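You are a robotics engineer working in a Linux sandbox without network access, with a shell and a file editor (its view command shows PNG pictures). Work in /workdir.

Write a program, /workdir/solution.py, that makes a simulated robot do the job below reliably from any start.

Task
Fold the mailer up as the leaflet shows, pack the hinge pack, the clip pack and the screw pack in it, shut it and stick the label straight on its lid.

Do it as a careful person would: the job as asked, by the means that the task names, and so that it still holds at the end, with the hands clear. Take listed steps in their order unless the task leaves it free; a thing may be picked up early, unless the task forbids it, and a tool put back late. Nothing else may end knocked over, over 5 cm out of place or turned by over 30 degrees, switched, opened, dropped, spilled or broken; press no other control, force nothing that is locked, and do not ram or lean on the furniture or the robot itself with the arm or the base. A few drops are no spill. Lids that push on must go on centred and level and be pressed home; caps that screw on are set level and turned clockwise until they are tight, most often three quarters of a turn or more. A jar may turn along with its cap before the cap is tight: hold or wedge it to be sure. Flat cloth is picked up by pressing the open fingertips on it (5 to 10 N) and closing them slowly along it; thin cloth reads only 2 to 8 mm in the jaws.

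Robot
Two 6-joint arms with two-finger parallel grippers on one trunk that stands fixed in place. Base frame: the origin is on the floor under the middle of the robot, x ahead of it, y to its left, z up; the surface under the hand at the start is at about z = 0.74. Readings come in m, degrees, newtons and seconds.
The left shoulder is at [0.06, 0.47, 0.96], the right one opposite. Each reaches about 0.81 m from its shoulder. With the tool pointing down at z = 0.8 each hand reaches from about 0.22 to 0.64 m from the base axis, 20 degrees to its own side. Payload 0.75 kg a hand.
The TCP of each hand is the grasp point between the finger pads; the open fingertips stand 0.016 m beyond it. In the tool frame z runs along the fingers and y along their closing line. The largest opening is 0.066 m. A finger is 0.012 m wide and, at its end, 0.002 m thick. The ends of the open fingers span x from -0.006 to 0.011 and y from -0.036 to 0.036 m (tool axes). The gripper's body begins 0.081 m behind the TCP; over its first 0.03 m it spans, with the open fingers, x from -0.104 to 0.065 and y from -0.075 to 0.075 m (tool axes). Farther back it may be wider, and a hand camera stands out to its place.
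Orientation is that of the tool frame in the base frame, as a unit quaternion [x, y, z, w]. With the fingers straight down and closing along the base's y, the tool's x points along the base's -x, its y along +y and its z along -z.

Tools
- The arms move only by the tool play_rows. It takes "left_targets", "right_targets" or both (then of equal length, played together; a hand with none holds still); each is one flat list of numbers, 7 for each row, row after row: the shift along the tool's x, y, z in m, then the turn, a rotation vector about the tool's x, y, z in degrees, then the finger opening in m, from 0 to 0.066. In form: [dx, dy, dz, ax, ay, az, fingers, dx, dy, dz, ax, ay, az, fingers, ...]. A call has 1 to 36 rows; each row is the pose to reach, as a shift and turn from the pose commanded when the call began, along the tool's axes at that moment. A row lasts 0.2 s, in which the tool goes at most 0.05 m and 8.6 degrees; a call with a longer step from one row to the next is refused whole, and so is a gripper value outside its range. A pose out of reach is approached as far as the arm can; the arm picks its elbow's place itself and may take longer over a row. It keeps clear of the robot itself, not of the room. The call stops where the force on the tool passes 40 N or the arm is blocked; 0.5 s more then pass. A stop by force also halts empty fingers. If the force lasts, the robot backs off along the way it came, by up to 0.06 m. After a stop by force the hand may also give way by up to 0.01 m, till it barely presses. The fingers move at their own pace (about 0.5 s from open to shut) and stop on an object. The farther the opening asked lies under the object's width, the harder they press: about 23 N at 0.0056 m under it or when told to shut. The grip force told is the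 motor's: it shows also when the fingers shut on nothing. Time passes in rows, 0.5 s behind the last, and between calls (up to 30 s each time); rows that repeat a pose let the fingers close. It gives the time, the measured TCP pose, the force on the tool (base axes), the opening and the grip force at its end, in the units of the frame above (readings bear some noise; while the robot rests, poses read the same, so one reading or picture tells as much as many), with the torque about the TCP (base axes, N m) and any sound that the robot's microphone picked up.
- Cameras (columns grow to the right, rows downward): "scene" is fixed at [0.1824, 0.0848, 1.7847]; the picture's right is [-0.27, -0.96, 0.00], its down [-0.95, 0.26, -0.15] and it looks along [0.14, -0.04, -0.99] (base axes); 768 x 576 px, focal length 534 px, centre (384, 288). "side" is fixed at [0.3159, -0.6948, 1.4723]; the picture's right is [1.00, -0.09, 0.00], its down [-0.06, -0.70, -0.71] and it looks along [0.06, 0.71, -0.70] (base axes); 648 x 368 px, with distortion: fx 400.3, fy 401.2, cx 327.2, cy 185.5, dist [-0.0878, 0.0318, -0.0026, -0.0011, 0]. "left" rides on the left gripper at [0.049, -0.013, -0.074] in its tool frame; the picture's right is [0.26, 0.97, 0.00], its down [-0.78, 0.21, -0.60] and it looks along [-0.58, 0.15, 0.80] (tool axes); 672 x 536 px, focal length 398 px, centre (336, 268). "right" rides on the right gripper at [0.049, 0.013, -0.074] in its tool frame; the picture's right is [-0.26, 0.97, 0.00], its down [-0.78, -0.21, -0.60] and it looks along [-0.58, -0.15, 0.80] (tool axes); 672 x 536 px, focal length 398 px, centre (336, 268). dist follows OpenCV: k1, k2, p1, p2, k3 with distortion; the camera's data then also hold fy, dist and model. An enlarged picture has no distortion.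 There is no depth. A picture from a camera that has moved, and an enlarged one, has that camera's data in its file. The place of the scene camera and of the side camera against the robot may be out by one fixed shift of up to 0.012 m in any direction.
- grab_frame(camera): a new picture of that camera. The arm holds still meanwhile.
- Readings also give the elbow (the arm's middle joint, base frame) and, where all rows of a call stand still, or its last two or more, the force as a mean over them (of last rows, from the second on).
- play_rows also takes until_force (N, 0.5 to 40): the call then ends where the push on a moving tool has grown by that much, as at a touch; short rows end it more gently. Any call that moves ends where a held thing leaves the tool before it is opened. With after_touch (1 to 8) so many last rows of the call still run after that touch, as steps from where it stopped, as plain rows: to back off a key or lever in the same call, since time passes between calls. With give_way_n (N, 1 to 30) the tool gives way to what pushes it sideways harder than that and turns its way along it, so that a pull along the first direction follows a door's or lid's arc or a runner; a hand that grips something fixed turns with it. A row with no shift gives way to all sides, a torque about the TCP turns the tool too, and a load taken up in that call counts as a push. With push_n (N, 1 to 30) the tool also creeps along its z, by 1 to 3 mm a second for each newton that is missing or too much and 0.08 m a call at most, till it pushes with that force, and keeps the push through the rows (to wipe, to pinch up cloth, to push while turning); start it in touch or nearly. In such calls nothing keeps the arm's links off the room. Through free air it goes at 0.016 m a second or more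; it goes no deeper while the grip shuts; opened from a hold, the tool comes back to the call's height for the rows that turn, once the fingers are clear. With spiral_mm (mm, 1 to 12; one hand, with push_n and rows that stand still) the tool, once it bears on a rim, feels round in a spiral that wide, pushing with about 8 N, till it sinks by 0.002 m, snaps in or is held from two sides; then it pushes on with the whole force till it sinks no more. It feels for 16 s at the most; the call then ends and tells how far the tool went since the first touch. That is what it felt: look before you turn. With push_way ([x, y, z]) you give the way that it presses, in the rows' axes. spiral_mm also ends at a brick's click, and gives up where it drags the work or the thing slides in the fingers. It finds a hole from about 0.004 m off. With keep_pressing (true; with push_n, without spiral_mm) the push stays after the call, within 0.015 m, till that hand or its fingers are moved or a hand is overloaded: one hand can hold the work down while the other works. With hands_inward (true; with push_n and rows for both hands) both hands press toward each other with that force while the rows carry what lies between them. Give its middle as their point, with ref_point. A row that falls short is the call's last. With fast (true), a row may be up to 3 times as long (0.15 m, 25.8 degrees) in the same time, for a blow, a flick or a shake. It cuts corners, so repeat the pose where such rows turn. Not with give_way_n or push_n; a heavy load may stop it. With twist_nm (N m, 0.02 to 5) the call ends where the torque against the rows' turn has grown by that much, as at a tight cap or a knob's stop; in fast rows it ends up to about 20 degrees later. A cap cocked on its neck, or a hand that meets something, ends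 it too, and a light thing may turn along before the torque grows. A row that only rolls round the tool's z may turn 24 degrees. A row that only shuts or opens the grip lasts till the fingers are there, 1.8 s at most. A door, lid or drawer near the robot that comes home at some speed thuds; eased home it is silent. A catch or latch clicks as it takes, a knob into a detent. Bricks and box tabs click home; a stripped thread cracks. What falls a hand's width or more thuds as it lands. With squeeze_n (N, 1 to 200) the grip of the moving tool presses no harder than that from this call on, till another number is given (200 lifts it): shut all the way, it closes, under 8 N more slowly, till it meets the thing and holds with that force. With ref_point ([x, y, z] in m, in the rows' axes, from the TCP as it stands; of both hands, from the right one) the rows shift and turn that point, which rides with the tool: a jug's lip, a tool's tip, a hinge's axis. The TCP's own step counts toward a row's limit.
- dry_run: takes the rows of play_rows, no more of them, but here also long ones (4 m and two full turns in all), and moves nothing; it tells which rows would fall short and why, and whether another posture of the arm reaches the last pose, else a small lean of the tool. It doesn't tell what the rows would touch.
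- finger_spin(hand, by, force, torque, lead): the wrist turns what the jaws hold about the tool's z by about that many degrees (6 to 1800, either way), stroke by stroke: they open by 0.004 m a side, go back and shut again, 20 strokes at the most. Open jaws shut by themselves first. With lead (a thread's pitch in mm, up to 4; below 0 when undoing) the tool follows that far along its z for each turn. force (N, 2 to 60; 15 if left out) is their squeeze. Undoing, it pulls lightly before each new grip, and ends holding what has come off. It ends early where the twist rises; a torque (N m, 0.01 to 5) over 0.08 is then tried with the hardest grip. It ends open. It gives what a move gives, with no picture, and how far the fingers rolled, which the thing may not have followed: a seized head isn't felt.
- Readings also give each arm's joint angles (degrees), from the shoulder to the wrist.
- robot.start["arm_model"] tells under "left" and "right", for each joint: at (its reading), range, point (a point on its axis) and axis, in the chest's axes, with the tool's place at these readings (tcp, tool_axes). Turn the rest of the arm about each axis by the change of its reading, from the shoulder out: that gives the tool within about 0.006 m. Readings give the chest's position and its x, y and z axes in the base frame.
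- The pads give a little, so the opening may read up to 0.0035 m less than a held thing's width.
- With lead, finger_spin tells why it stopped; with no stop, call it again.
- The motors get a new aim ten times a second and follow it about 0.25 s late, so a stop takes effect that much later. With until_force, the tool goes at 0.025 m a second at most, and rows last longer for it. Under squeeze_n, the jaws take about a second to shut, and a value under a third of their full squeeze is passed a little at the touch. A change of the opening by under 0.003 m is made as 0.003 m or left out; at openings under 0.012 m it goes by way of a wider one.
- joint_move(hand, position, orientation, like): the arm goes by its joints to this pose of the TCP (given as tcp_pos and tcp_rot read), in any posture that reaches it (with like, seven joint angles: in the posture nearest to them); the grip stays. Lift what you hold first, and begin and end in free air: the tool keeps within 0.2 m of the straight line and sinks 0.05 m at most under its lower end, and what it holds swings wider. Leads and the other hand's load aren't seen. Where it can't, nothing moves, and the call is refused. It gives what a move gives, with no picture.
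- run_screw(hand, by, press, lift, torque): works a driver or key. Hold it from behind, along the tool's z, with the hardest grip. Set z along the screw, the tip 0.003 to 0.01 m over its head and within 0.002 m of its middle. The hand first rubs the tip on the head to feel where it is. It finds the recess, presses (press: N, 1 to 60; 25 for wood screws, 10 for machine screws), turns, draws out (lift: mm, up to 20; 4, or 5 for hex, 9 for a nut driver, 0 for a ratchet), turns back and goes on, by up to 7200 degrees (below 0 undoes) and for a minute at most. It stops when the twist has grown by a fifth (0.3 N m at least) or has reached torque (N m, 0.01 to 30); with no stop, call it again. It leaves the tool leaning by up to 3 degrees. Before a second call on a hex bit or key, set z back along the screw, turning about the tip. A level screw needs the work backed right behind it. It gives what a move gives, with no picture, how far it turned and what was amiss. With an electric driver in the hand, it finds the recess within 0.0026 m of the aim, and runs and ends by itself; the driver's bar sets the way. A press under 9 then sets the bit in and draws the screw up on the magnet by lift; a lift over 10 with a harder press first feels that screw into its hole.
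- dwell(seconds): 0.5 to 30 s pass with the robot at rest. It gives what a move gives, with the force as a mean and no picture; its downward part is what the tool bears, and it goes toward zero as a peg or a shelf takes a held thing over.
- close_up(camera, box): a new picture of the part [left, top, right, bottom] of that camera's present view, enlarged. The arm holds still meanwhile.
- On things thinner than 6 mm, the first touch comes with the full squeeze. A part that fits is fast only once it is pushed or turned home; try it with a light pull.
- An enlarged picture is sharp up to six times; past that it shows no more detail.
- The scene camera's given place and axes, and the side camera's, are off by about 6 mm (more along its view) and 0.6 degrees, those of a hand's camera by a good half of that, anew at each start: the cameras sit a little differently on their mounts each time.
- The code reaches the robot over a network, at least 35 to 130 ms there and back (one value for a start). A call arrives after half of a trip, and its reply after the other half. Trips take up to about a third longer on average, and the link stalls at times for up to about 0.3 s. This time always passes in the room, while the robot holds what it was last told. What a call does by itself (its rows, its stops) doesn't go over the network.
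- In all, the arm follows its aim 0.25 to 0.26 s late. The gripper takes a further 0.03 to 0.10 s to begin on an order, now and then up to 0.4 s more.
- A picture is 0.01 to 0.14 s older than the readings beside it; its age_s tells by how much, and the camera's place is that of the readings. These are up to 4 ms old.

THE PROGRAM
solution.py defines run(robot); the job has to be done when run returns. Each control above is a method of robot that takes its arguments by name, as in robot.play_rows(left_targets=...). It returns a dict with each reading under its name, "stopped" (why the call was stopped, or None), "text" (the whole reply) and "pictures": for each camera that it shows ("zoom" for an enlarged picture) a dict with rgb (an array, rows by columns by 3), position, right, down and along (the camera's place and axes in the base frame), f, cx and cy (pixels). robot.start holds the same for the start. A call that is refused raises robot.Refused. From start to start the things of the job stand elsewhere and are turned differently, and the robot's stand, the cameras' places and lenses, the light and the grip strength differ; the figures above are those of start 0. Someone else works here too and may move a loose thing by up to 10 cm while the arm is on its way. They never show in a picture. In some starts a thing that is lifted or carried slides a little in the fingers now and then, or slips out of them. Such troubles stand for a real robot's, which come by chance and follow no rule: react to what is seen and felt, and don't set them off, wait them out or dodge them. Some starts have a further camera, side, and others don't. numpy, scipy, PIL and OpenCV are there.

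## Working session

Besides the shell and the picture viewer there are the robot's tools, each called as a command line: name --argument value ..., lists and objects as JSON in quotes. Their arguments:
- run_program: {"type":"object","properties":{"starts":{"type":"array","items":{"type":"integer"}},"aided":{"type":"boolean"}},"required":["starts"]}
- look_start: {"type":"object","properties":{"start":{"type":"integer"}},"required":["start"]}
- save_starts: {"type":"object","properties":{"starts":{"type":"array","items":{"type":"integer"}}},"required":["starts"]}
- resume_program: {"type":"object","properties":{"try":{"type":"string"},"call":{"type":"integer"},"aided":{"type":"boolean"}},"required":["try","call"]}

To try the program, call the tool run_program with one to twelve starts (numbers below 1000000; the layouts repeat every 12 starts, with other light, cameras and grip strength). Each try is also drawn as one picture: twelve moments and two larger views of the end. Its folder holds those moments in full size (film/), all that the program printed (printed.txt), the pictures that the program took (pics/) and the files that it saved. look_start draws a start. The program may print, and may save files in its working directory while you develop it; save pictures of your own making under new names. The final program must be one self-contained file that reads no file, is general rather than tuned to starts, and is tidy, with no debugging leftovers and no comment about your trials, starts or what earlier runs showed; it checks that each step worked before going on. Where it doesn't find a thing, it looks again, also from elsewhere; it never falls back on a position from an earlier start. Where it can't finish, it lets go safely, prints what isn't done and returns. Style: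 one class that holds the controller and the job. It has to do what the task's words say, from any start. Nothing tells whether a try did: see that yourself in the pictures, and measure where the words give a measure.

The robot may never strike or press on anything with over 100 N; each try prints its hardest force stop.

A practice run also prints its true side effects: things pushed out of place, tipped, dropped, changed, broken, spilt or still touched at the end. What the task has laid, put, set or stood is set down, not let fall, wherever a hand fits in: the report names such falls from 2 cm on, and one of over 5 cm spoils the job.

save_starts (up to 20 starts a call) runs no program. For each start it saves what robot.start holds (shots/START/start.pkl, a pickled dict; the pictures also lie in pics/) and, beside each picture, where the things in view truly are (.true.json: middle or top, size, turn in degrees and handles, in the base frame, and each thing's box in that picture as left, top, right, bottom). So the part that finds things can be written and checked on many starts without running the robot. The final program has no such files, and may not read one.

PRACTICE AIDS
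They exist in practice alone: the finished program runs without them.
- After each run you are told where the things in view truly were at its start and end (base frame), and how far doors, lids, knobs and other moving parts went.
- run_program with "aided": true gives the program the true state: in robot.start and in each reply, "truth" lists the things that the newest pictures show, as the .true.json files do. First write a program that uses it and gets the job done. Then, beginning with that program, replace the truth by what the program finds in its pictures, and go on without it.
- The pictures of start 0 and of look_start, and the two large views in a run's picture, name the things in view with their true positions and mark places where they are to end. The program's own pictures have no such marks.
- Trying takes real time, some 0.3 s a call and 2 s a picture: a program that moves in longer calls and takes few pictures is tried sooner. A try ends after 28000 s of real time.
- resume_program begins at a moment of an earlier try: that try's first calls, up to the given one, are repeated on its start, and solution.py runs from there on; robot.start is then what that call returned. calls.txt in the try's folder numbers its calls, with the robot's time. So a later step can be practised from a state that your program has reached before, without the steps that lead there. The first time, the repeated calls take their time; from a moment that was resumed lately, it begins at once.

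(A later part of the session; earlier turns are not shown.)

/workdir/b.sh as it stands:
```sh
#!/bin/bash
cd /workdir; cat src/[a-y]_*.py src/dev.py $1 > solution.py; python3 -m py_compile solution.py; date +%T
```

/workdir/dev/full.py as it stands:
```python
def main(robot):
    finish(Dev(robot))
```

```bash
cd /workdir; rm -rf tmp/src_146; cp -r src tmp/src_148; sync; awk '/===== the back wall 0/,/===== the left ears/' runs/147_start222/log.txt | cut -c1-200 | head -60; sed -n 1,135p src/e_fold.py
```

```text
===== the back wall 0 307 410.0
== checkpoint the_back_wall0 call 307 t=410.0
~ 309 t=414.0 r p=[167.3  -3.2  13.8] e=[1.3 0.8 0.8] F=[0. 0. 0.] op=66
~ 310 t=414.8 r p=[164.8  -3.3  13.4] e=[-1.2  0.7  0.4] F=[0. 0. 0.] op=66
~ 311 t=415.6 r p=[165.3  -5.6  13.8] e=[-0.7 -1.6  0.8] F=[0. 0. 0.] op=66
~ 312 t=416.4 r p=[165.4  -4.5  12.4] e=[-0.6 -0.5 -0.6] F=[0. 0. 0.] op=66
~ 313 t=417.3 r p=[165.4  -3.7  12.3] e=[-0.6  0.3 -0.7] F=[0. 0. 0.] op=66
~ 314 t=419.4 r p=[165.5  -3.    6.1] e=[-0.5  1.   1.1] F=[  0.   0. -22.] op=66
~ 316 t=422.8 l p=[-81.3 154.3  81.2] e=[-1.3 -3.2 -0.8] F=[0. 0. 0.] op=0 | r p=[165.3  -3.    6.2] e=[-0.7  1.   1.2] F=[  0.   0. -22.] op=66
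~ 317 t=423.6 l p=[-79.7 157.8  80. ] e=[ 0.3  0.2 -2. ] F=[0. 0. 0.] op=0 | r p=[165.4  -2.9   6.2] e=[-0.6  1.1  1.2] F=[  0.   0. -22.] op=66
~ 319 t=432.2 l p=[-79.3 -26.7 102. ] e=[ 0.7  3.5 -0. ] F=[ 0.  -0.8 -0.6] op=0 | r p=[165.1  -3.1   6.2] e=[-0.9  0.9  1.2] F=[  0.    0.6 -22. ] op=66
  more 2.7 0.4
~ 320 t=433.2 l p=[-80.3 -30.  100.6] e=[-0.3  0.2 -1.4] F=[ 0.  -1.1 -0.9] op=0 | r p=[165.1  -3.1   6.2] e=[-0.9  0.9  1.2] F=[  0.    0.9 -22. ] op=66
held t=442.9 l p=[-79.9 -30.9 101.1] err=[ 0.1 -0.7 -0.9] rot=[ 0.3  0.5 -0.7] op=0.0
~ 322 t=446.9 l p=[-80.3 109.8 117.3] e=[-0.3  1.2 -3.3] F=[0. 0. 0.] op=0 | r p=[165.1  -3.    6.4] e=[-0.9  1.   1.4] F=[  0.   0. -22.] op=66
~ 323 t=448.3 l p=[-145.9  131.6  129.2] e=[-0.   2.3 -3. ] F=[0. 0. 0.] op=0 | r p=[165.1  -3.    6.4] e=[-0.9  1.   1.4] F=[  0.   0. -22.] op=66
~ 325 t=450.9 l p=[-71.4  85.9  61.8] e=[-1.4 -0.1 -1. ] F=[0. 0. 0.] op=0 | r p=[165.1  -3.    6.4] e=[-0.9  1.   1.4] F=[  0.   0. -22.] op=66
~ 326 t=454.9 l p=[-68.7   1.1  48.5] e=[ 1.3  5.1 11.4] F=[ 0.  -0.9 -1.7] op=0 | r p=[165.2  -3.    6.2] e=[-0.8  1.   1.2] F=[  0.    0.7 -22. ] op=66
  more 12.3 2.6
~ 327 t=455.9 l p=[-68.8  -1.4  45.7] e=[1.2 2.6 8.5] F=[ 0.  -2.4 -3.8] op=0 | r p=[165.3  -2.9   6.3] e=[-0.7  1.1  1.3] F=[  0.    1.9 -22. ] op=66
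  more 8.5 4.4
STOP 328 stopped in row 2 (right hand): the force on the tool passed its limit at 44 N (the readings are from after the stop); the commanded pose is now the measured one
~ 328 t=457.1 l p=[-69.2  -3.5  45.1] e=[0. 0. 0.] F=[0. 0. 0.] op=0 | r p=[164.6  -2.9   7. ] e=[0. 0. 0.] F=[0. 0. 0.] op=66
Trouble with the back wall: stopped in row 2 (right hand): the force on the tool passed its limit at 44 N (the readings are from after the stop); the commanded pose is now the measured one
~ 329 t=459.7 l p=[-105.    31.6   93.3] e=[-1.6 -1.2 -3.4] F=[0. 0. 0.] op=10
~ 330 t=462.3 r p=[200.7 -12.7  73.5] e=[-2.   1.7  5.1] F=[0. 0. 0.] op=66
     fit 0.664 [348.8 -14.4] -75.8 front=98 back=79
     fit 0.984 [353.6 -13.3] -74.7 front=92 back=80
===== the back wall 1 336 467.6
== checkpoint the_back_wall1 call 336 t=467.6
~ 338 t=476.6 l p=[-63.7 -17.8  10.3] e=[-1.7 -3.8 -0.7] F=[0. 0. 0.] op=0 | r p=[ 56.7 -13.9  11. ] e=[-5.3  0.1 -0. ] F=[0. 0. 0.] op=0
~ 339 t=477.5 l p=[-64.4 -13.5   9.8] e=[-2.4  0.5 -1.2] F=[0. 0. 0.] op=0 | r p=[ 61.8 -13.3   9.3] e=[-0.2  0.7 -1.7] F=[0. 0. 0.] op=0
~ 340 t=478.3 l p=[-63.  -12.3  10.4] e=[-1.   1.7 -0.6] F=[0. 0. 0.] op=0 | r p=[ 62.9 -14.2  11.6] e=[ 0.9 -0.2  0.6] F=[0. 0. 0.] op=0
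~ 341 t=479.1 l p=[-60.3 -12.5  11.5] e=[1.7 1.5 0.5] F=[0. 0. 0.] op=0 | r p=[ 62.6 -13.2  11.6] e=[0.6 0.8 0.6] F=[0. 0. 0.] op=0
~ 342 t=479.9 l p=[-61.6 -14.3  11.2] e=[ 0.4 -0.3  0.2] F=[0. 0. 0.] op=0 | r p=[ 62.3 -13.5  11.5] e=[0.3 0.5 0.5] F=[0. 0. 0.] op=0
~ 343 t=481.3 l p=[-63.  -14.9   3.6] e=[-1.  -0.9  0.6] F=[  0.   0. -12.] op=0 | r p=[ 62.  -14.5   3.4] e=[ 0.  -0.5  0.4] F=[  0.   0. -12.] op=0
~ 344 t=483.1 l p=[-63.2  27.6   3.2] e=[-0.3 -8.7  0.2] F=[  0.    3.3 -12. ] op=0 | r p=[62.1  3.9  3. ] e=[5.4 0.3 0. ] F=[ -1.    2.8 -12. ] op=0
~ 345 t=484.1 l p=[-64.2  33.4   3.1] e=[-1.3 -2.9  0.1] F=[  0.1   4.4 -12. ] op=0 | r p=[61.9  5.4  3. ] e=[ 5.2  1.8 -0. ] F=[ -1.8   2.8 -12. ] op=0
~ 346 t=485.1 l p=[-64.6  38.4   3.1] e=[-1.7  2.1  0.1] F=[  0.3   4.9 -12. ] op=0 | r p=[61.2  6.7  3.2] e=[4.5 3.2 0.2] F=[ -2.5   2.5 -12. ] op=0
~ 347 t=486.1 l p=[-64.5  38.5   3.1] e=[-1.6  2.2  0.1] F=[  0.3   4.9 -12. ] op=0 | r p=[61.1  6.9  3.2] e=[4.4 3.3 0.2] F=[ -3.    2.2 -12. ] op=0
~ 348 t=488.3 l p=[-62.2  41.6  32.7] e=[ 0.7  5.3 -0.3] F=[0. 0. 0.] op=0 | r p=[60.9  6.5 33.1] e=[4.2 3.  0.1] F=[0. 0. 0.] op=0
     fit 0.992 [388.   -7.2] -86.1 front=85 back=77
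~ 352 t=496.1 r p=[165.9  -3.6  14.3] e=[-0.1  0.4  1.3] F=[0. 0. 0.] op=66
~ 353 t=496.9 r p=[164.5  -3.4  12.7] e=[-1.5  0.6 -0.3] F=[0. 0. 0.] op=66
~ 354 t=497.7 r p=[165.1  -3.2  13.3] e=[-0.9  0.8  0.3] F=[0. 0. 0.] op=66
~ 355 t=498.5 r p=[167.3  -3.5  13.1] e=[1.3 0.5 0.1] F=[0. 0. 0.] op=66
~ 356 t=499.4 r p=[165.8  -6.3  12.5] e=[-0.2 -2.3 -0.5] F=[0. 0. 0.] op=66
~ 357 t=501.4 r p=[164.4  -6.5   6.1] e=[-1.6 -2.5  1.1] F=[  0.   0. -21.] op=66
~ 359 t=504.8 l p=[-71.8  84.2  61.6] e=[-1.8 -1.5 -1.3] F=[0. 0. 0.] op=0 | r p=[164.3  -6.4   6.2] e=[-1.7 -2.4  1.2] F=[  0.   0. -21.] op=66
~ 360 t=505.6 l p=[-69.5  86.2  63. ] e=[0.5 0.4 0. ] F=[0. 0. 0.] op=0 | r p=[164.3  -6.4   6.2] e=[-1.7 -2.4  1.2] F=[  0.   0. -21.] op=66
~ 361 t=509.7 l p=[-67.4   2.4  46.9] e=[ 2.6  7.7 11.9] F=[ 0.  -0.9 -1.7] op=0 | r p=[164.2  -6.3   6.2] e=[-1.8 -2.3  1.2] F=[  0.    0.7 -21. ] op=66
  more 14.1 3.1
~ 362 t=510.7 l p=[-67.6  -0.2  43.9] e=[2.4 5.  8.8] F=[ 0.  -2.5 -4.3] op=0 | r p=[164.1  -6.2   6.2] e=[-1.9 -2.2  1.2] F=[  0.   2. -21.] op=66
  more 10.2 5.0
~ 363 t=511.7 l p=[-67.5  -3.2  41.2] e=[2.5 2.1 6.2] F=[ 0.  -3.5 -5.9] op=0 | r p=[164.2  -6.3   6.2] e=[-1.8 -2.3  1.2] F=[  0.    2.8 -21. ] op=66
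held t=521.3 l p=[-67.7  -7.2  38.5] err=[ 2.3 -2.   3.4] rot=[ 3.   0.9 -2.5] op=0.0
~ 365 t=524.1 l p=[-67.2  71.7  67.7] e=[ 2.8  2.8 -0.3] F=[0. 0. 0.] op=0 | r p=[164.2  -6.3   6.1] e=[-1.8 -2.3  1.1] F=[  0.   0. -21.] op=66
~ 366 t=525.5 l p=[-122.   102.8  102.5] e=[-0.1  2.2 -0.1] F=[0. 0. 0.] op=0 | r p=[164.2  -6.3   6.2] e=[-1.8 -2.3  1.2] F=[  0.   0. -21.] op=66
~ 367 t=528.1 r p=[163.6  -5.7  35. ] e=[-2.4 -1.7 -0. ] F=[0. 0. 0.] op=66
     fit 0.997 [386.6  -3.9] -84.6 front=86 back=88
    # ------------------------------------------------------------------ ways of folding
    def give(self, h, way):
        """How many mm the fingertips yield to each newton along that way."""
        axes, points, tip, _ = chain(h, self.goal[h])
        levers = np.cross(axes, tip - points) @ turn("z", self.yaw) @ way
        return (levers ** 2 / STIFFNESS).sum() / 1000

    def swing(self, h, stops, within=1.5, most=5):
        """Follows stops along a flap's arc, then pushes on along it till the fingertips are at the last one."""
        self.go(h, *stops, step=10)
        way, push, more = unit(stops[-1][0] - stops[-2][0]), self.push[h], 0
        for _ in range(5):
            short = -self.lag(h) @ way
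            if abs(short) < within or not -1.5 < more < most:
                break
            more = np.clip(more + 0.8 * short / self.give(h, way), -1.5, most)
            print('  more', round(short, 1), round(more, 1))
            self.go(h, (None, None, None, push + more * way), (None,))

    def stroke(self, h, panel, keys, angle, push=1):
        """The stop of a stroke at that angle of the panel's crease."""
        keys = A(keys, float)
        x, y, z, azimuth, pitch, roll, opening, force = (np.interp(angle, keys[:, 0], column) for column in keys.T[1:])
        point, tool = posed(h, (x, y, z), azimuth, pitch, roll)
        axes, shift, _ = panels({**self.folds, panel: angle})[panel]
        across = tool[:, 1] * np.sign(tool[2, 1])
        return axes @ point + shift + opening / 2 * across, tool, opening, push * force * axes[:, 2]

    def fold(self, h, panel, keys, start, end, step=5):
        """Takes a panel from its rest to that angle, holds it while the crease sets and lets it spring back."""
        self.swing(h, [self.stroke(h, panel, keys, a, np.clip((a - start) / 30, 0, 1))
                       for a in np.linspace(start, end, 2 + int((end - start) / step))])
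        self.call("dwell", seconds=9)
        self.show('held', h); self.ang()
        rest = SET * end
        self.go(h, *[self.stroke(h, panel, keys, a, max(0, a - rest) / (end - rest))
                     for a in np.arange(end, rest - 15, -8)], step=15)
        self.folds[panel] = rest
        if panel in ("front", "back") and end > 140:        # the flat ears were bent back on the side walls
            self.folds.update({(panel + " ear", side): -20.0 for side in (-1, 1)})

    def push_over(self, h, panel, keys, end, lead, step=5):
        """Folds a panel with shut fingers that come up behind it from `lead` away."""
        start = self.folds[panel] - 4
        place, tool, _, push = self.stroke(h, panel, keys, start)
        place = place - lead * unit(push)
        self.fly(**{h: (place - 70 * tool[:, 2], tool, 0)})
        self.go(h, (place,), step=20)
        self.settle(h, within=2.5)
        self.fold(h, panel, keys, start, end, step)
        self.back_off(h, 70)

    def crank(self, h, edge, tool, radius, angle, force, lift, aside=0):
        """Lifts a flat flap by its edge: the lower pad is pushed against it and takes it along on its arc.

        Tells how much higher than planned the pad got."""
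        across = tool[:, 1] * np.sign(tool[2, 1])
        edge, inward = edge + 33 * across, unit(across * [1, 1, 0])
        self.fly(**{h: (edge - 9 * inward + 30 * UP, tool, 66)})
        self.go(h, (edge - 9 * inward + 6 * UP,), step=13)
        self.settle(h, within=1.2)
        self.go(h, (edge - 8 * inward,), (None, None, None, -4 * UP), step=3)
        foot = edge + self.lag(h)[2] * UP
        self.go(h, *[(foot - 8 * (1 - u) * inward, None, None, 3 * u * inward - 1.5 * UP)
                     for u in (0.25, 0.5, 0.75, 1)])
        if self.lag(h) @ inward < -3:       # the tip has stuck on the table
            self.go(h, (foot + UP, None, None, 2 * inward), (None,), (foot,))
        self.go(h, (None, None, None, 3 * inward - 5 * UP), (None,))
        self.go(h, (None, None, None, force * (inward + aside) - 4 * UP), (None, None, None, force * (inward + aside)))
        met, top, stops = self.lag(h) @ inward, np.radians(angle), []
        if met > 9:
            raise Trouble("the finger missed a flap's edge")
        for a in np.r_[1.5 / radius, np.linspace(3 / radius, top, int(radius * top / 2.5))]:
            radial, along = np.cos(a) * inward - np.sin(a) * UP, np.cos(a) * UP + np.sin(a) * inward
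            stops.append((foot + (max(met, 0) + radius) * inward - radius * radial, None, None,
                          force * min(1, 1.75 - 1.2 * a / top) * (radial + aside) + lift * min(4 * a, 1) * along))
        self.swing(h, stops, within=3, most=2.5)
        print('crank', force, (foot - edge)[2].round(1), round(met, 1), self.lag(h))
        beyond = self.lag(h)[2]
        self.go(h, (None, None, None, 0 * UP), (self.aim(h)[0] * UP + (edge - 9 * inward) * [1, 1, 0],), step=15)
        return beyond

    def slip_under(self, h, place, tool, length):
        """Feels for the table and takes the lower finger that far inward under a raised edge, to that place."""
        start = place + [length * SIDE[h], 0, 0]
        self.fly(**{h: (start + [7 * SIDE[h], 0, 21], tool, 66)})
        self.go(h, (start + 7 * UP,), step=15)
        self.settle(h, within=1.5)
        self.go(h, (start,), (None, None, None, -3 * UP), step=4)
        clear = (self.lag(h)[2] + 2) * UP       # a tip that rubs on the table digs in
        self.go(h, (start + clear, None, None, 0 * UP), (place + clear, None, None, [-SIDE[h], 0, 0]), step=4)

    def back_off(self, h, length=60):
        """Draws a hand back along its fingers."""
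        place, tool = self.aim(h)
        self.go(h, (None, None, None, 0 * UP), (place - length * tool[:, 2],))

    # ------------------------------------------------------------------ the walls
    def lift_back(self, attempt):
        """Gets a finger under the left wing and turns lid and back wall up like a page."""
        if attempt == 2 or not self.folds["wing", -1]:
            self.press(22, right=(A([70, 180, 3.0]), pointing(170, 60)))
            beyond = self.crank("left", *posed("left", (132.7, 180, 0), 180, 82, 90), 45, 34, 4.5, 1.3)
            self.folds["wing", -1] = 14
            self.release("right")
            if beyond > 5.5:        # a wing that keeps too much of its fold would be in the side wall's way
                place, tool = posed("left", (120, 175, 6), 180, 80)
                self.fly(left=(place + 45 * UP, tool, 0))
                self.go("left", (place + 18 * UP,), (place, None, None, -2 * UP), *[(None,)] * 20, step=6)
                self.ang('flattened')
                self.release("left")
        self.press(22, right=(A([25, -16, 6.0]), pointing(110, 55), 66))
        self.ang('cranked', 'left')
        place, tool = self.stroke("left", "back", PAGE, 0)[:2]
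        self.slip_under("left", place + [-3, 0, -9], tool, 26)
        self.ang('under', 'left')
        self.fold("left", "back", PAGE, 0, 88)
        self.back_off("left")
        self.release("right")

    def crease_back(self, attempt):
        """Pushes the raised lid over from behind, so that the back wall is left standing."""
        self.press(22 - attempt, right=(*BACK_HOLD, 66))
        if self.folds["back"] < 66:
            self.push_over("left", "back", BACK, 128, 7)
        self.push_over("left", "back", BACK_LOW, 151 + 2 * min(attempt, 2), 8)
        self.release("right")

    def raise_front(self):
        """Lifts the front wall by its edge if it lies flat, and pushes it over so that it is left standing."""
        self.press(22, right=(A([71, 22, 3.0]), pointing(174, 45, 93)))
        if self.folds["front"] < 15:
            self.crank("left", *posed("left", (-57, -109, 0), 90, 79, 90), 55, 45, 6.5, 2.4, A([0.1, 0, 0]))
            self.folds["front"] = 22
            self.ang('cranked')
```

```bash
cd /workdir; ./b.sh dev/full.py; awk 'length>120{print FILENAME": "FNR}' src/[a-y]_*.py | grep -v dev.py; cat sm.sh; df -h /workdir | tail -1; sync
```

```text
08:51:43
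#!/bin/bash
# summary of all starts of a run number
cd /workdir; for d in $(ls -d runs/$1_start* | sort -V); do echo "--- $d"; grep -E '^=====|^Trouble|^NOT DONE|^ALL DONE|Error|^labelled|^clicks [^2]|^slide|STOP.*(force|block)' $d/log.txt | sed -E 's/^===== (the )?(.*) 0 [0-9]+ [0-9.]+$/\2;/; s/^===== (the )?(.*) ([1-9]) ([0-9]+) [0-9.]+$/**\2 \3@\4;/' | cut -c1-150 | tr '\n' ' ' | sed -E 's/raising the lid; front wall; back wall;/walls;/; s/(left|right) ears; (left|right) side wall; (left|right) inner wall;/\1 end;/g'; echo; done
/dev/vda        252G   21G   61G  26% /
```

run_program --starts '[227,228,229,230,231,232,233,234,235,236,237,238]'

```text
start 227: the program ran to its end; ended at 1285 s after 778 calls; force stops 0; side effects: none; picture: runs/148_start227/film.png
truly, at the start (base frame, m): mailer middle [0.342, 0.01, 0.741], turned -81.0 degrees; hinge pack middle [0.405, 0.233, 0.748], turned 148.0 degrees; mailer inside top [0.346, 0.011, 0.743], turned -81.0 degrees; clip pack middle [0.309, 0.279, 0.748], turned -5.0 degrees; screw pack middle [0.574, 0.427, 0.748], turned 124.0 degrees; label middle [0.455, -0.428, 0.815], turned -66.0 degrees; mailer left inner wall middle [0.313, 0.195, 0.741], turned to 0.0 degrees (shut 90.0, open 0.0); mailer left wall top middle [0.317, 0.165, 0.741], turned to 0.0 degrees (shut 90.0, open 0.0); mailer left outer wall middle [0.322, 0.134, 0.741], turned to -0.0 degrees (shut 90.0, open 0.0); mailer left back ear middle [0.403, 0.14, 0.741], turned to 0.0 degrees (shut 90.0, open 0.0); mailer left front ear middle [0.244, 0.114, 0.741], turned to -0.0 degrees (shut 90.0, open 0.0); mailer left lid wing middle [0.486, 0.141, 0.741], turned to 0.0 degrees (shut 90.0, open 0.0); mailer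 back wall middle [0.423, 0.023, 0.741], turned to -0.0 degrees (shut 90.0, open 0.0); mailer front wall middle [0.262, -0.003, 0.741], turned to -0.0 degrees (shut 90.0, open 0.0); mailer lid middle [0.502, 0.035, 0.741], turned to -0.0 degrees (shut 90.0, open 0.0); mailer right front ear middle [0.282, -0.12, 0.741], turned to -0.0 degrees (shut 90.0, open 0.0)
truly, at the end (base frame, m): mailer middle [0.399, 0.045, 0.741], turned -90.0 degrees; hinge pack middle [0.401, -0.003, 0.751], turned 1.0 degrees; mailer inside top [0.403, 0.045, 0.743], turned -90.0 degrees; clip pack middle [0.401, 0.096, 0.751], turned 178.0 degrees; screw pack middle [0.402, 0.048, 0.751], turned -180.0 degrees; label middle [0.399, 0.022, 0.796], turned -91.0 degrees; label feeder middle [0.492, -0.411, 0.777], turned -66.0 degrees; mailer left wall top middle [0.399, 0.14, 0.796], turned to 94.7 degrees (shut 90.0, open 0.0); mailer left front ear middle [0.368, 0.14, 0.768], turned to 89.5 degrees (shut 90.0, open 0.0); mailer left outer wall middle [0.399, 0.143, 0.769], turned to 89.5 degrees (shut 90.0, open 0.0); mailer left inner wall middle [0.399, 0.136, 0.769], turned to 84.6 degrees (shut 90.0, open 0.0); mailer left lid wing middle [0.4, 0.13, 0.774], turned to 94.7 degrees (shut 90.0, open 0.0); mailer left back ear middle [0.429, 0.14, 0.767], turned to 89.5 degrees (shut 90.0, open 0.0); mailer right wall top middle [0.398, -0.051, 0.796], turned to 93.3 degrees (shut 90.0, open 0.0); mailer right front ear middle [0.368, -0.05, 0.768], turned to 89.5 degrees (shut 90.0, open 0.0); mailer lid middle [0.399, 0.045, 0.794], turned to 91.5 degrees (shut 90.0, open 0.0)
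truly, parts that move: mailer left inner wall turns from 90 (shut) to 0 (open) degrees: 0 at the start, 0 to 109.2 on the way, 84.6 at the end; mailer left wall top turns from 90 (shut) to 0 (open) degrees: 0 at the start, 0 to 98.3 on the way, 94.7 at the end; mailer left outer wall turns from 90 (shut) to 0 (open) degrees: -0 at the start, -0 to 94.4 on the way, 89.5 at the end; mailer left back ear turns from 90 (shut) to 0 (open) degrees: 0 at the start, -26.7 to 145.5 on the way, 89.5 at the end; mailer left front ear turns from 90 (shut) to 0 (open) degrees: -0 at the start, -43.3 to 151.7 on the way, 89.5 at the end; mailer left lid wing turns from 90 (shut) to 0 (open) degrees: 0 at the start, -0.8 to 167.5 on the way, 94.7 at the end; mailer back wall turns from 90 (shut) to 0 (open) degrees: -0 at the start, -0 to 147.3 on the way, 91 at the end; mailer front wall turns from 90 (shut) to 0 (open) degrees: -0 at the start, -0 to 150.5 on the way, 89.4 at the end

start 228: the program ran to its end; ended at 1363 s after 790 calls; force stops 1, the hardest at 40 N; side effects: none; picture: runs/148_start228/film.png
truly, at the start (base frame, m): mailer middle [0.317, 0.055, 0.741], turned -78.0 degrees; hinge pack middle [0.272, 0.342, 0.748], turned -142.0 degrees; mailer inside top [0.321, 0.055, 0.743], turned -78.0 degrees; clip pack middle [0.572, 0.273, 0.748], turned -105.0 degrees; screw pack middle [0.392, 0.306, 0.748], turned 17.0 degrees; label middle [0.461, -0.352, 0.815], turned -79.0 degrees; mailer left inner wall middle [0.278, 0.238, 0.741], turned to 0.0 degrees (shut 90.0, open 0.0); mailer left wall top middle [0.284, 0.208, 0.741], turned to 0.0 degrees (shut 90.0, open 0.0); mailer left back ear middle [0.371, 0.187, 0.741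], turned to 0.0 degrees (shut 90.0, open 0.0); mailer front wall middle [0.238, 0.038, 0.741], turned to 0.0 degrees (shut 90.0, open 0.0); mailer right front ear middle [0.263, -0.078, 0.741], turned to -0.0 degrees (shut 90.0, open 0.0); mailer left outer wall middle [0.291, 0.178, 0.741], turned to -0.0 degrees (shut 90.0, open 0.0); mailer right outer wall middle [0.343, -0.069, 0.741], turned to -0.0 degrees (shut 90.0, open 0.0); mailer left lid wing middle [0.454, 0.193, 0.741], turned to 0.0 degrees (shut 90.0, open 0.0); mailer right wall top middle [0.35, -0.099, 0.741], turned to 0.0 degrees (shut 90.0, open 0.0); mailer back wall middle [0.397, 0.072, 0.741], turned to -0.0 degrees (shut 90.0, open 0.0)
truly, at the end (base frame, m): mailer middle [0.379, 0.037, 0.741], turned -89.0 degrees; hinge pack middle [0.387, -0.009, 0.751], turned 1.0 degrees; mailer inside top [0.383, 0.038, 0.743], turned -89.0 degrees; clip pack middle [0.385, 0.088, 0.751], turned -178.0 degrees; screw pack middle [0.381, 0.04, 0.751], turned 1.0 degrees; label middle [0.381, 0.014, 0.796], turned -89.0 degrees; label feeder middle [0.501, -0.344, 0.777], turned -79.0 degrees; mailer left wall top middle [0.377, 0.133, 0.796], turned to 94.6 degrees (shut 90.0, open 0.0); mailer left front ear middle [0.346, 0.132, 0.768], turned to 89.5 degrees (shut 90.0, open 0.0); mailer left outer wall middle [0.377, 0.136, 0.769], turned to 89.5 degrees (shut 90.0, open 0.0); mailer left inner wall middle [0.377, 0.129, 0.769], turned to 84.6 degrees (shut 90.0, open 0.0); mailer left lid wing middle [0.378, 0.123, 0.774], turned to 95.1 degrees (shut 90.0, open 0.0); mailer left back ear middle [0.407, 0.133, 0.767], turned to 89.5 degrees (shut 90.0, open 0.0); mailer right wall top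 middle [0.382, -0.058, 0.796], turned to 93.8 degrees (shut 90.0, open 0.0); mailer right front ear middle [0.351, -0.058, 0.768], turned to 89.5 degrees (shut 90.0, open 0.0); mailer lid middle [0.38, 0.037, 0.794], turned to 91.5 degrees (shut 90.0, open 0.0)
truly, parts that move: mailer left inner wall turns from 90 (shut) to 0 (open) degrees: 0 at the start, 0 to 108.9 on the way, 84.6 at the end; mailer left wall top turns from 90 (shut) to 0 (open) degrees: 0 at the start, 0 to 98.2 on the way, 94.6 at the end; mailer left back ear turns from 90 (shut) to 0 (open) degrees: 0 at the start, -27.8 to 141.8 on the way, 89.5 at the end; mailer front wall turns from 90 (shut) to 0 (open) degrees: 0 at the start, 0 to 151.5 on the way, 89.4 at the end; mailer right front ear turns from 90 (shut) to 0 (open) degrees: -0 at the start, -47.3 to 161.2 on the way, 89.5 at the end; mailer left outer wall turns from 90 (shut) to 0 (open) degrees: -0 at the start, -0 to 93.2 on the way, 89.5 at the end; mailer right outer wall turns from 90 (shut) to 0 (open) degrees: -0 at the start, -0 to 90.5 on the way, 89.5 at the end; mailer left lid wing turns from 90 (shut) to 0 (open) degrees: 0 at the start, -0.4 to 165 on the way, 95.1 at the end

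start 229: the program ran to its end; ended at 1326 s after 780 calls; force stops 0; side effects: none; picture: runs/148_start229/film.png
truly, at the start (base frame, m): mailer middle [0.378, -0.066, 0.741], turned -108.0 degrees; hinge pack middle [0.285, 0.295, 0.748], turned 98.0 degrees; mailer inside top [0.382, -0.067, 0.743], turned -108.0 degrees; clip pack middle [0.409, 0.444, 0.748], turned 17.0 degrees; screw pack middle [0.445, 0.286, 0.748], turned 161.0 degrees; label middle [0.438, -0.335, 0.815], turned -117.0 degrees; mailer front wall middle [0.301, -0.041, 0.741], turned to 0.0 degrees (shut 90.0, open 0.0); mailer left inner wall middle [0.436, 0.112, 0.741], turned to 0.0 degrees (shut 90.0, open 0.0); mailer back wall middle [0.456, -0.091, 0.741], turned to -0.0 degrees (shut 90.0, open 0.0); mailer left front ear middle [0.339, 0.071, 0.741], turned to -0.0 degrees (shut 90.0, open 0.0); mailer left wall top middle [0.427, 0.083, 0.741], turned to 0.0 degrees (shut 90.0, open 0.0); mailer left outer wall middle [0.417, 0.054, 0.741], turned to -0.0 degrees (shut 90.0, open 0.0); mailer right front ear middle [0.265, -0.154, 0.741], turned to -0.0 degrees (shut 90.0, open 0.0); mailer right outer wall middle [0.339, -0.186, 0.741], turned to -0.0 degrees (shut 90.0, open 0.0); mailer left back ear middle [0.491, 0.022, 0.741], turned to 0.0 degrees (shut 90.0, open 0.0); mailer right wall top middle [0.33, -0.215, 0.741], turned to 0.0 degrees (shut 90.0, open 0.0)
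truly, at the end (base frame, m): mailer middle [0.387, 0.038, 0.741], turned -87.0 degrees; hinge pack middle [0.393, -0.008, 0.751], turned 5.0 degrees; mailer inside top [0.391, 0.038, 0.743], turned -87.0 degrees; clip pack middle [0.385, 0.087, 0.751], turned -178.0 degrees; screw pack middle [0.388, 0.041, 0.751], turned 3.0 degrees; label middle [0.39, 0.02, 0.796], turned -87.0 degrees; label feeder middle [0.474, -0.354, 0.777], turned -117.0 degrees; mailer left wall top middle [0.382, 0.133, 0.796], turned to 93.3 degrees (shut 90.0, open 0.0); mailer left front ear middle [0.352, 0.132, 0.768], turned to 89.5 degrees (shut 90.0, open 0.0); mailer left outer wall middle [0.382, 0.137, 0.769], turned to 89.5 degrees (shut 90.0, open 0.0); mailer left inner wall middle [0.382, 0.13, 0.769], turned to 85.9 degrees (shut 90.0, open 0.0); mailer left lid wing middle [0.383, 0.124, 0.774], turned to 92.2 degrees (shut 90.0, open 0.0); mailer left back ear middle [0.412, 0.135, 0.767], turned to 89.5 degrees (shut 90.0, open 0.0); mailer right wall top middle [0.392, -0.057, 0.796], turned to 93.9 degrees (shut 90.0, open 0.0); mailer right front ear middle [0.361, -0.058, 0.768], turned to 89.5 degrees (shut 90.0, open 0.0); mailer right outer wall middle [0.392, -0.06, 0.769], turned to 89.5 degrees (shut 90.0, open 0.0)
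truly, parts that move: mailer front wall turns from 90 (shut) to 0 (open) degrees: 0 at the start, 0 to 151.9 on the way, 89.3 at the end; mailer left inner wall turns from 90 (shut) to 0 (open) degrees: 0 at the start, 0 to 109.2 on the way, 85.9 at the end; mailer back wall turns from 90 (shut) to 0 (open) degrees: -0 at the start, -0 to 146.9 on the way, 91 at the end; mailer left front ear turns from 90 (shut) to 0 (open) degrees: -0 at the start, -48.5 to 150.3 on the way, 89.5 at the end; mailer left wall top turns from 90 (shut) to 0 (open) degrees: 0 at the start, 0 to 97.6 on the way, 93.3 at the end; mailer left outer wall turns from 90 (shut) to 0 (open) degrees: -0 at the start, -0 to 93.2 on the way, 89.5 at the end; mailer right front ear turns from 90 (shut) to 0 (open) degrees: -0 at the start, -48.5 to 161 on the way, 89.5 at the end; mailer right outer wall turns from 90 (shut) to 0 (open) degrees: -0 at the start, -0 to 90.5 on the way, 89.5 at the end

start 230: the program ran to its end; ended at 1407 s after 820 calls; force stops 0; side effects: none; picture: runs/148_start230/film.png
truly, at the start (base frame, m): mailer middle [0.362, 0.025, 0.741], turned -60.0 degrees; hinge pack middle [0.578, 0.421, 0.748], turned 56.0 degrees; mailer inside top [0.366, 0.027, 0.743], turned -60.0 degrees; clip pack middle [0.495, 0.289, 0.748], turned 142.0 degrees; screw pack middle [0.389, 0.27, 0.748], turned 108.0 degrees; label middle [0.368, -0.345, 0.815], turned -82.0 degrees; mailer right front ear middle [0.352, -0.118, 0.741], turned to -0.0 degrees (shut 90.0, open 0.0); mailer right outer wall middle [0.425, -0.084, 0.741], turned to -0.0 degrees (shut 90.0, open 0.0); mailer front wall middle [0.292, -0.016, 0.741], turned to 0.0 degrees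 (shut 90.0, open 0.0); mailer right wall top middle [0.44, -0.111, 0.741], turned to 0.0 degrees (shut 90.0, open 0.0); mailer right inner wall middle [0.456, -0.137, 0.741], turned to 0.0 degrees (shut 90.0, open 0.0); mailer right back ear middle [0.491, -0.038, 0.741], turned to 0.0 degrees (shut 90.0, open 0.0); mailer back wall middle [0.433, 0.066, 0.741], turned to -0.0 degrees (shut 90.0, open 0.0); mailer left back ear middle [0.373, 0.168, 0.741], turned to 0.0 degrees (shut 90.0, open 0.0); mailer left front ear middle [0.234, 0.088, 0.741], turned to -0.0 degrees (shut 90.0, open 0.0); mailer left inner wall middle [0.269, 0.187, 0.741], turned to 0.0 degrees (shut 90.0, open 0.0)
truly, at the end (base frame, m): mailer middle [0.39, 0.04, 0.741], turned -90.0 degrees; hinge pack middle [0.396, -0.006, 0.751], turned 2.0 degrees; mailer inside top [0.394, 0.04, 0.743], turned -90.0 degrees; clip pack middle [0.396, 0.093, 0.751], turned 0.0 degrees; screw pack middle [0.394, 0.045, 0.751], turned 2.0 degrees; label middle [0.39, 0.021, 0.796], turned -91.0 degrees; label feeder middle [0.408, -0.34, 0.777], turned -82.0 degrees; mailer left wall top middle [0.391, 0.135, 0.796], turned to 94.6 degrees (shut 90.0, open 0.0); mailer left front ear middle [0.36, 0.135, 0.768], turned to 89.5 degrees (shut 90.0, open 0.0); mailer left outer wall middle [0.391, 0.138, 0.769], turned to 89.5 degrees (shut 90.0, open 0.0); mailer left inner wall middle [0.391, 0.131, 0.769], turned to 84.7 degrees (shut 90.0, open 0.0); mailer left lid wing middle [0.391, 0.126, 0.774], turned to 94.1 degrees (shut 90.0, open 0.0); mailer left back ear middle [0.421, 0.135, 0.767], turned to 89.5 degrees (shut 90.0, open 0.0); mailer right wall top middle [0.39, -0.055, 0.796], turned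 to 93.6 degrees (shut 90.0, open 0.0); mailer right front ear middle [0.359, -0.055, 0.768], turned to 89.5 degrees (shut 90.0, open 0.0); mailer lid middle [0.391, 0.04, 0.794], turned to 91.5 degrees (shut 90.0, open 0.0)
truly, parts that move: mailer right front ear turns from 90 (shut) to 0 (open) degrees: -0 at the start, -53.3 to 162.5 on the way, 89.5 at the end; mailer right outer wall turns from 90 (shut) to 0 (open) degrees: -0 at the start, -0 to 90.5 on the way, 89.5 at the end; mailer front wall turns from 90 (shut) to 0 (open) degrees: 0 at the start, 0 to 153.3 on the way, 89.4 at the end; mailer right wall top turns from 90 (shut) to 0 (open) degrees: 0 at the start, -0.6 to 99.1 on the way, 93.6 at the end; mailer right inner wall turns from 90 (shut) to 0 (open) degrees: 0 at the start, 0 to 109.5 on the way, 85.6 at the end; mailer right back ear turns from 90 (shut) to 0 (open) degrees: 0 at the start, -36.3 to 155.8 on the way, 89.5 at the end; mailer back wall turns from 90 (shut) to 0 (open) degrees: -0 at the start, -0.1 to 143 on the way, 91 at the end; mailer left back ear turns from 90 (shut) to 0 (open) degrees: 0 at the start, -36.3 to 143.8 on the way, 89.5 at the end

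start 231: the program ran to its end; ended at 1265 s after 752 calls; force stops 0; side effects: none; picture: runs/148_start231/film.png
truly, at the start (base frame, m): mailer middle [0.374, 0.008, 0.741], turned -57.0 degrees; hinge pack middle [0.638, 0.41, 0.748], turned 112.0 degrees; mailer inside top [0.378, 0.01, 0.743], turned -57.0 degrees; clip pack middle [0.365, 0.407, 0.748], turned 64.0 degrees; screw pack middle [0.53, 0.456, 0.748], turned 45.0 degrees; label middle [0.515, -0.35, 0.815], turned -95.0 degrees; mailer front wall middle [0.306, -0.036, 0.741], turned to -0.0 degrees (shut 90.0, open 0.0); mailer left front ear middle [0.243, 0.064, 0.741], turned to -0.0 degrees (shut 90.0, open 0.0); mailer left outer wall middle [0.306, 0.114, 0.741], turned to -0.0 degrees (shut 90.0, open 0.0); mailer left wall top middle [0.289, 0.14, 0.741], turned to 0.0 degrees (shut 90.0, open 0.0); mailer right front ear middle [0.371, -0.135, 0.741], turned to -0.0 degrees (shut 90.0, open 0.0); mailer back wall middle [0.443, 0.053, 0.741], turned to -0.0 degrees (shut 90.0, open 0.0); mailer left inner wall middle [0.272, 0.165, 0.741], turned to 0.0 degrees (shut 90.0, open 0.0); mailer right outer wall middle [0.443, -0.097, 0.741], turned to -0.0 degrees (shut 90.0, open 0.0); mailer left back ear middle [0.377, 0.151, 0.741], turned to 0.0 degrees (shut 90.0, open 0.0); mailer right wall top middle [0.459, -0.123, 0.741], turned to 0.0 degrees (shut 90.0, open 0.0)
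truly, at the end (base frame, m): mailer middle [0.393, 0.038, 0.741], turned -87.0 degrees; hinge pack middle [0.401, -0.007, 0.751], turned -175.0 degrees; clip pack middle [0.392, 0.09, 0.751], turned 3.0 degrees; screw pack middle [0.393, 0.043, 0.751], turned 3.0 degrees; label middle [0.395, 0.018, 0.796], turned -87.0 degrees; label feeder middle [0.555, -0.354, 0.777], turned -95.0 degrees; mailer left wall top middle [0.387, 0.133, 0.796], turned to 93.3 degrees (shut 90.0, open 0.0); mailer left front ear middle [0.357, 0.131, 0.768], turned to 89.5 degrees (shut 90.0, open 0.0); mailer left outer wall middle [0.387, 0.136, 0.769], turned to 89.5 degrees (shut 90.0, open 0.0); mailer left inner wall middle [0.388, 0.129, 0.769], turned to 85.9 degrees (shut 90.0, open 0.0); mailer left lid wing middle [0.389, 0.123, 0.774], turned to 93.7 degrees (shut 90.0, open 0.0); mailer left back ear middle [0.417, 0.134, 0.767], turned to 89.5 degrees (shut 90.0, open 0.0); mailer right wall top middle [0.398, -0.057, 0.796], turned to 94.7 degrees (shut 90.0, open 0.0); mailer right front ear middle [0.367, -0.059, 0.768], turned to 89.5 degrees (shut 90.0, open 0.0); mailer right outer wall middle [0.398, -0.061, 0.769], turned to 89.5 degrees (shut 90.0, open 0.0); mailer right inner wall middle [0.398, -0.054, 0.769], turned to 84.5 degrees (shut 90.0, open 0.0)
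truly, parts that move: mailer front wall turns from 90 (shut) to 0 (open) degrees: -0 at the start, -0 to 152.9 on the way, 89.4 at the end; mailer left front ear turns from 90 (shut) to 0 (open) degrees: -0 at the start, -51.9 to 149.3 on the way, 89.5 at the end; mailer left outer wall turns from 90 (shut) to 0 (open) degrees: -0 at the start, -0 to 92.8 on the way, 89.5 at the end; mailer left wall top turns from 90 (shut) to 0 (open) degrees: 0 at the start, 0 to 97.5 on the way, 93.3 at the end; mailer right front ear turns from 90 (shut) to 0 (open) degrees: -0 at the start, -51.9 to 163.7 on the way, 89.5 at the end; mailer back wall turns from 90 (shut) to 0 (open) degrees: -0 at the start, -0 to 146.7 on the way, 91.1 at the end; mailer left inner wall turns from 90 (shut) to 0 (open) degrees: 0 at the start, 0 to 109.9 on the way, 85.9 at the end; mailer right outer wall turns from 90 (shut) to 0 (open) degrees: -0 at the start, -0.1 to 90.6 on the way, 89.5 at the end

start 232: the program ran to its end; ended at 1353 s after 773 calls; force stops 0; side effects: none; picture: runs/148_start232/film.png
truly, at the start (base frame, m): mailer middle [0.445, 0.052, 0.741], turned 132.0 degrees; hinge pack middle [0.326, 0.297, 0.748], turned 48.0 degrees; mailer inside top [0.442, 0.049, 0.743], turned 132.0 degrees; clip pack middle [0.466, 0.257, 0.748], turned -32.0 degrees; screw pack middle [0.52, 0.369, 0.748], turned -151.0 degrees; label middle [0.499, -0.4, 0.815], turned -89.0 degrees; mailer tuck flap middle [0.268, -0.107, 0.741], turned to -0.0 degrees (shut 90.0, open 0.0); mailer lid middle [0.324, -0.056, 0.741], turned to -0.0 degrees (shut 90.0, open 0.0); mailer right lid wing middle [0.252, 0.023, 0.741], turned to 0.0 degrees (shut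 90.0, open 0.0); mailer right front ear middle [0.425, 0.194, 0.741], turned to -0.0 degrees (shut 90.0, open 0.0); mailer left lid wing middle [0.395, -0.136, 0.741], turned to 0.0 degrees (shut 90.0, open 0.0); mailer back wall middle [0.384, -0.003, 0.741], turned to -0.0 degrees (shut 90.0, open 0.0); mailer right inner wall middle [0.32, 0.191, 0.741], turned to 0.0 degrees (shut 90.0, open 0.0); mailer right back ear middle [0.306, 0.087, 0.741], turned to 0.0 degrees (shut 90.0, open 0.0); mailer left back ear middle [0.464, -0.09, 0.741], turned to 0.0 degrees (shut 90.0, open 0.0); mailer right wall top middle [0.34, 0.169, 0.741], turned to 0.0 degrees (shut 90.0, open 0.0)
truly, at the end (base frame, m): mailer middle [0.395, 0.04, 0.741], turned -87.0 degrees; hinge pack middle [0.402, -0.008, 0.751], turned -177.0 degrees; mailer inside top [0.399, 0.041, 0.743], turned -87.0 degrees; clip pack middle [0.396, 0.092, 0.751], turned -178.0 degrees; screw pack middle [0.399, 0.043, 0.751], turned -177.0 degrees; label middle [0.398, 0.021, 0.796], turned -88.0 degrees; label feeder middle [0.539, -0.399, 0.777], turned -89.0 degrees; mailer left wall top middle [0.39, 0.136, 0.796], turned to 93.5 degrees (shut 90.0, open 0.0); mailer left front ear middle [0.36, 0.134, 0.768], turned to 89.5 degrees (shut 90.0, open 0.0); mailer left outer wall middle [0.39, 0.139, 0.769], turned to 89.5 degrees (shut 90.0, open 0.0); mailer left inner wall middle [0.39, 0.132, 0.769], turned to 85.8 degrees (shut 90.0, open 0.0); mailer left lid wing middle [0.391, 0.127, 0.774], turned to 92.1 degrees (shut 90.0, open 0.0); mailer left back ear middle [0.42, 0.137, 0.767], turned to 89.5 degrees (shut 90.0, open 0.0); mailer right wall top middle [0.4, -0.055, 0.796], turned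 to 93.7 degrees (shut 90.0, open 0.0); mailer right front ear middle [0.369, -0.056, 0.768], turned to 89.5 degrees (shut 90.0, open 0.0); mailer right outer wall middle [0.4, -0.058, 0.769], turned to 89.5 degrees (shut 90.0, open 0.0)
truly, parts that move: mailer tuck flap turns from 90 (shut) to 0 (open) degrees: -0 at the start, -0 to 116.3 on the way, 88.1 at the end; mailer lid turns from 90 (shut) to 0 (open) degrees: -0 at the start, -4.5 to 91.5 on the way, 91.4 at the end; mailer right lid wing turns from 90 (shut) to 0 (open) degrees: 0 at the start, -0.5 to 169 on the way, 100.7 at the end; mailer right front ear turns from 90 (shut) to 0 (open) degrees: -0 at the start, -46.5 to 163.6 on the way, 89.5 at the end; mailer left lid wing turns from 90 (shut) to 0 (open) degrees: 0 at the start, -0.4 to 162.5 on the way, 92.1 at the end; mailer back wall turns from 90 (shut) to 0 (open) degrees: -0 at the start, -0.1 to 147.5 on the way, 91.1 at the end; mailer right inner wall turns from 90 (shut) to 0 (open) degrees: 0 at the start, 0 to 109 on the way, 85.5 at the end; mailer right back ear turns from 90 (shut) to 0 (open) degrees: 0 at the start, -27.4 to 146.6 on the way, 89.5 at the end

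start 233: the program ran to its end; ended at 1365 s after 832 calls; force stops 0; side effects: none; picture: runs/148_start233/film.png
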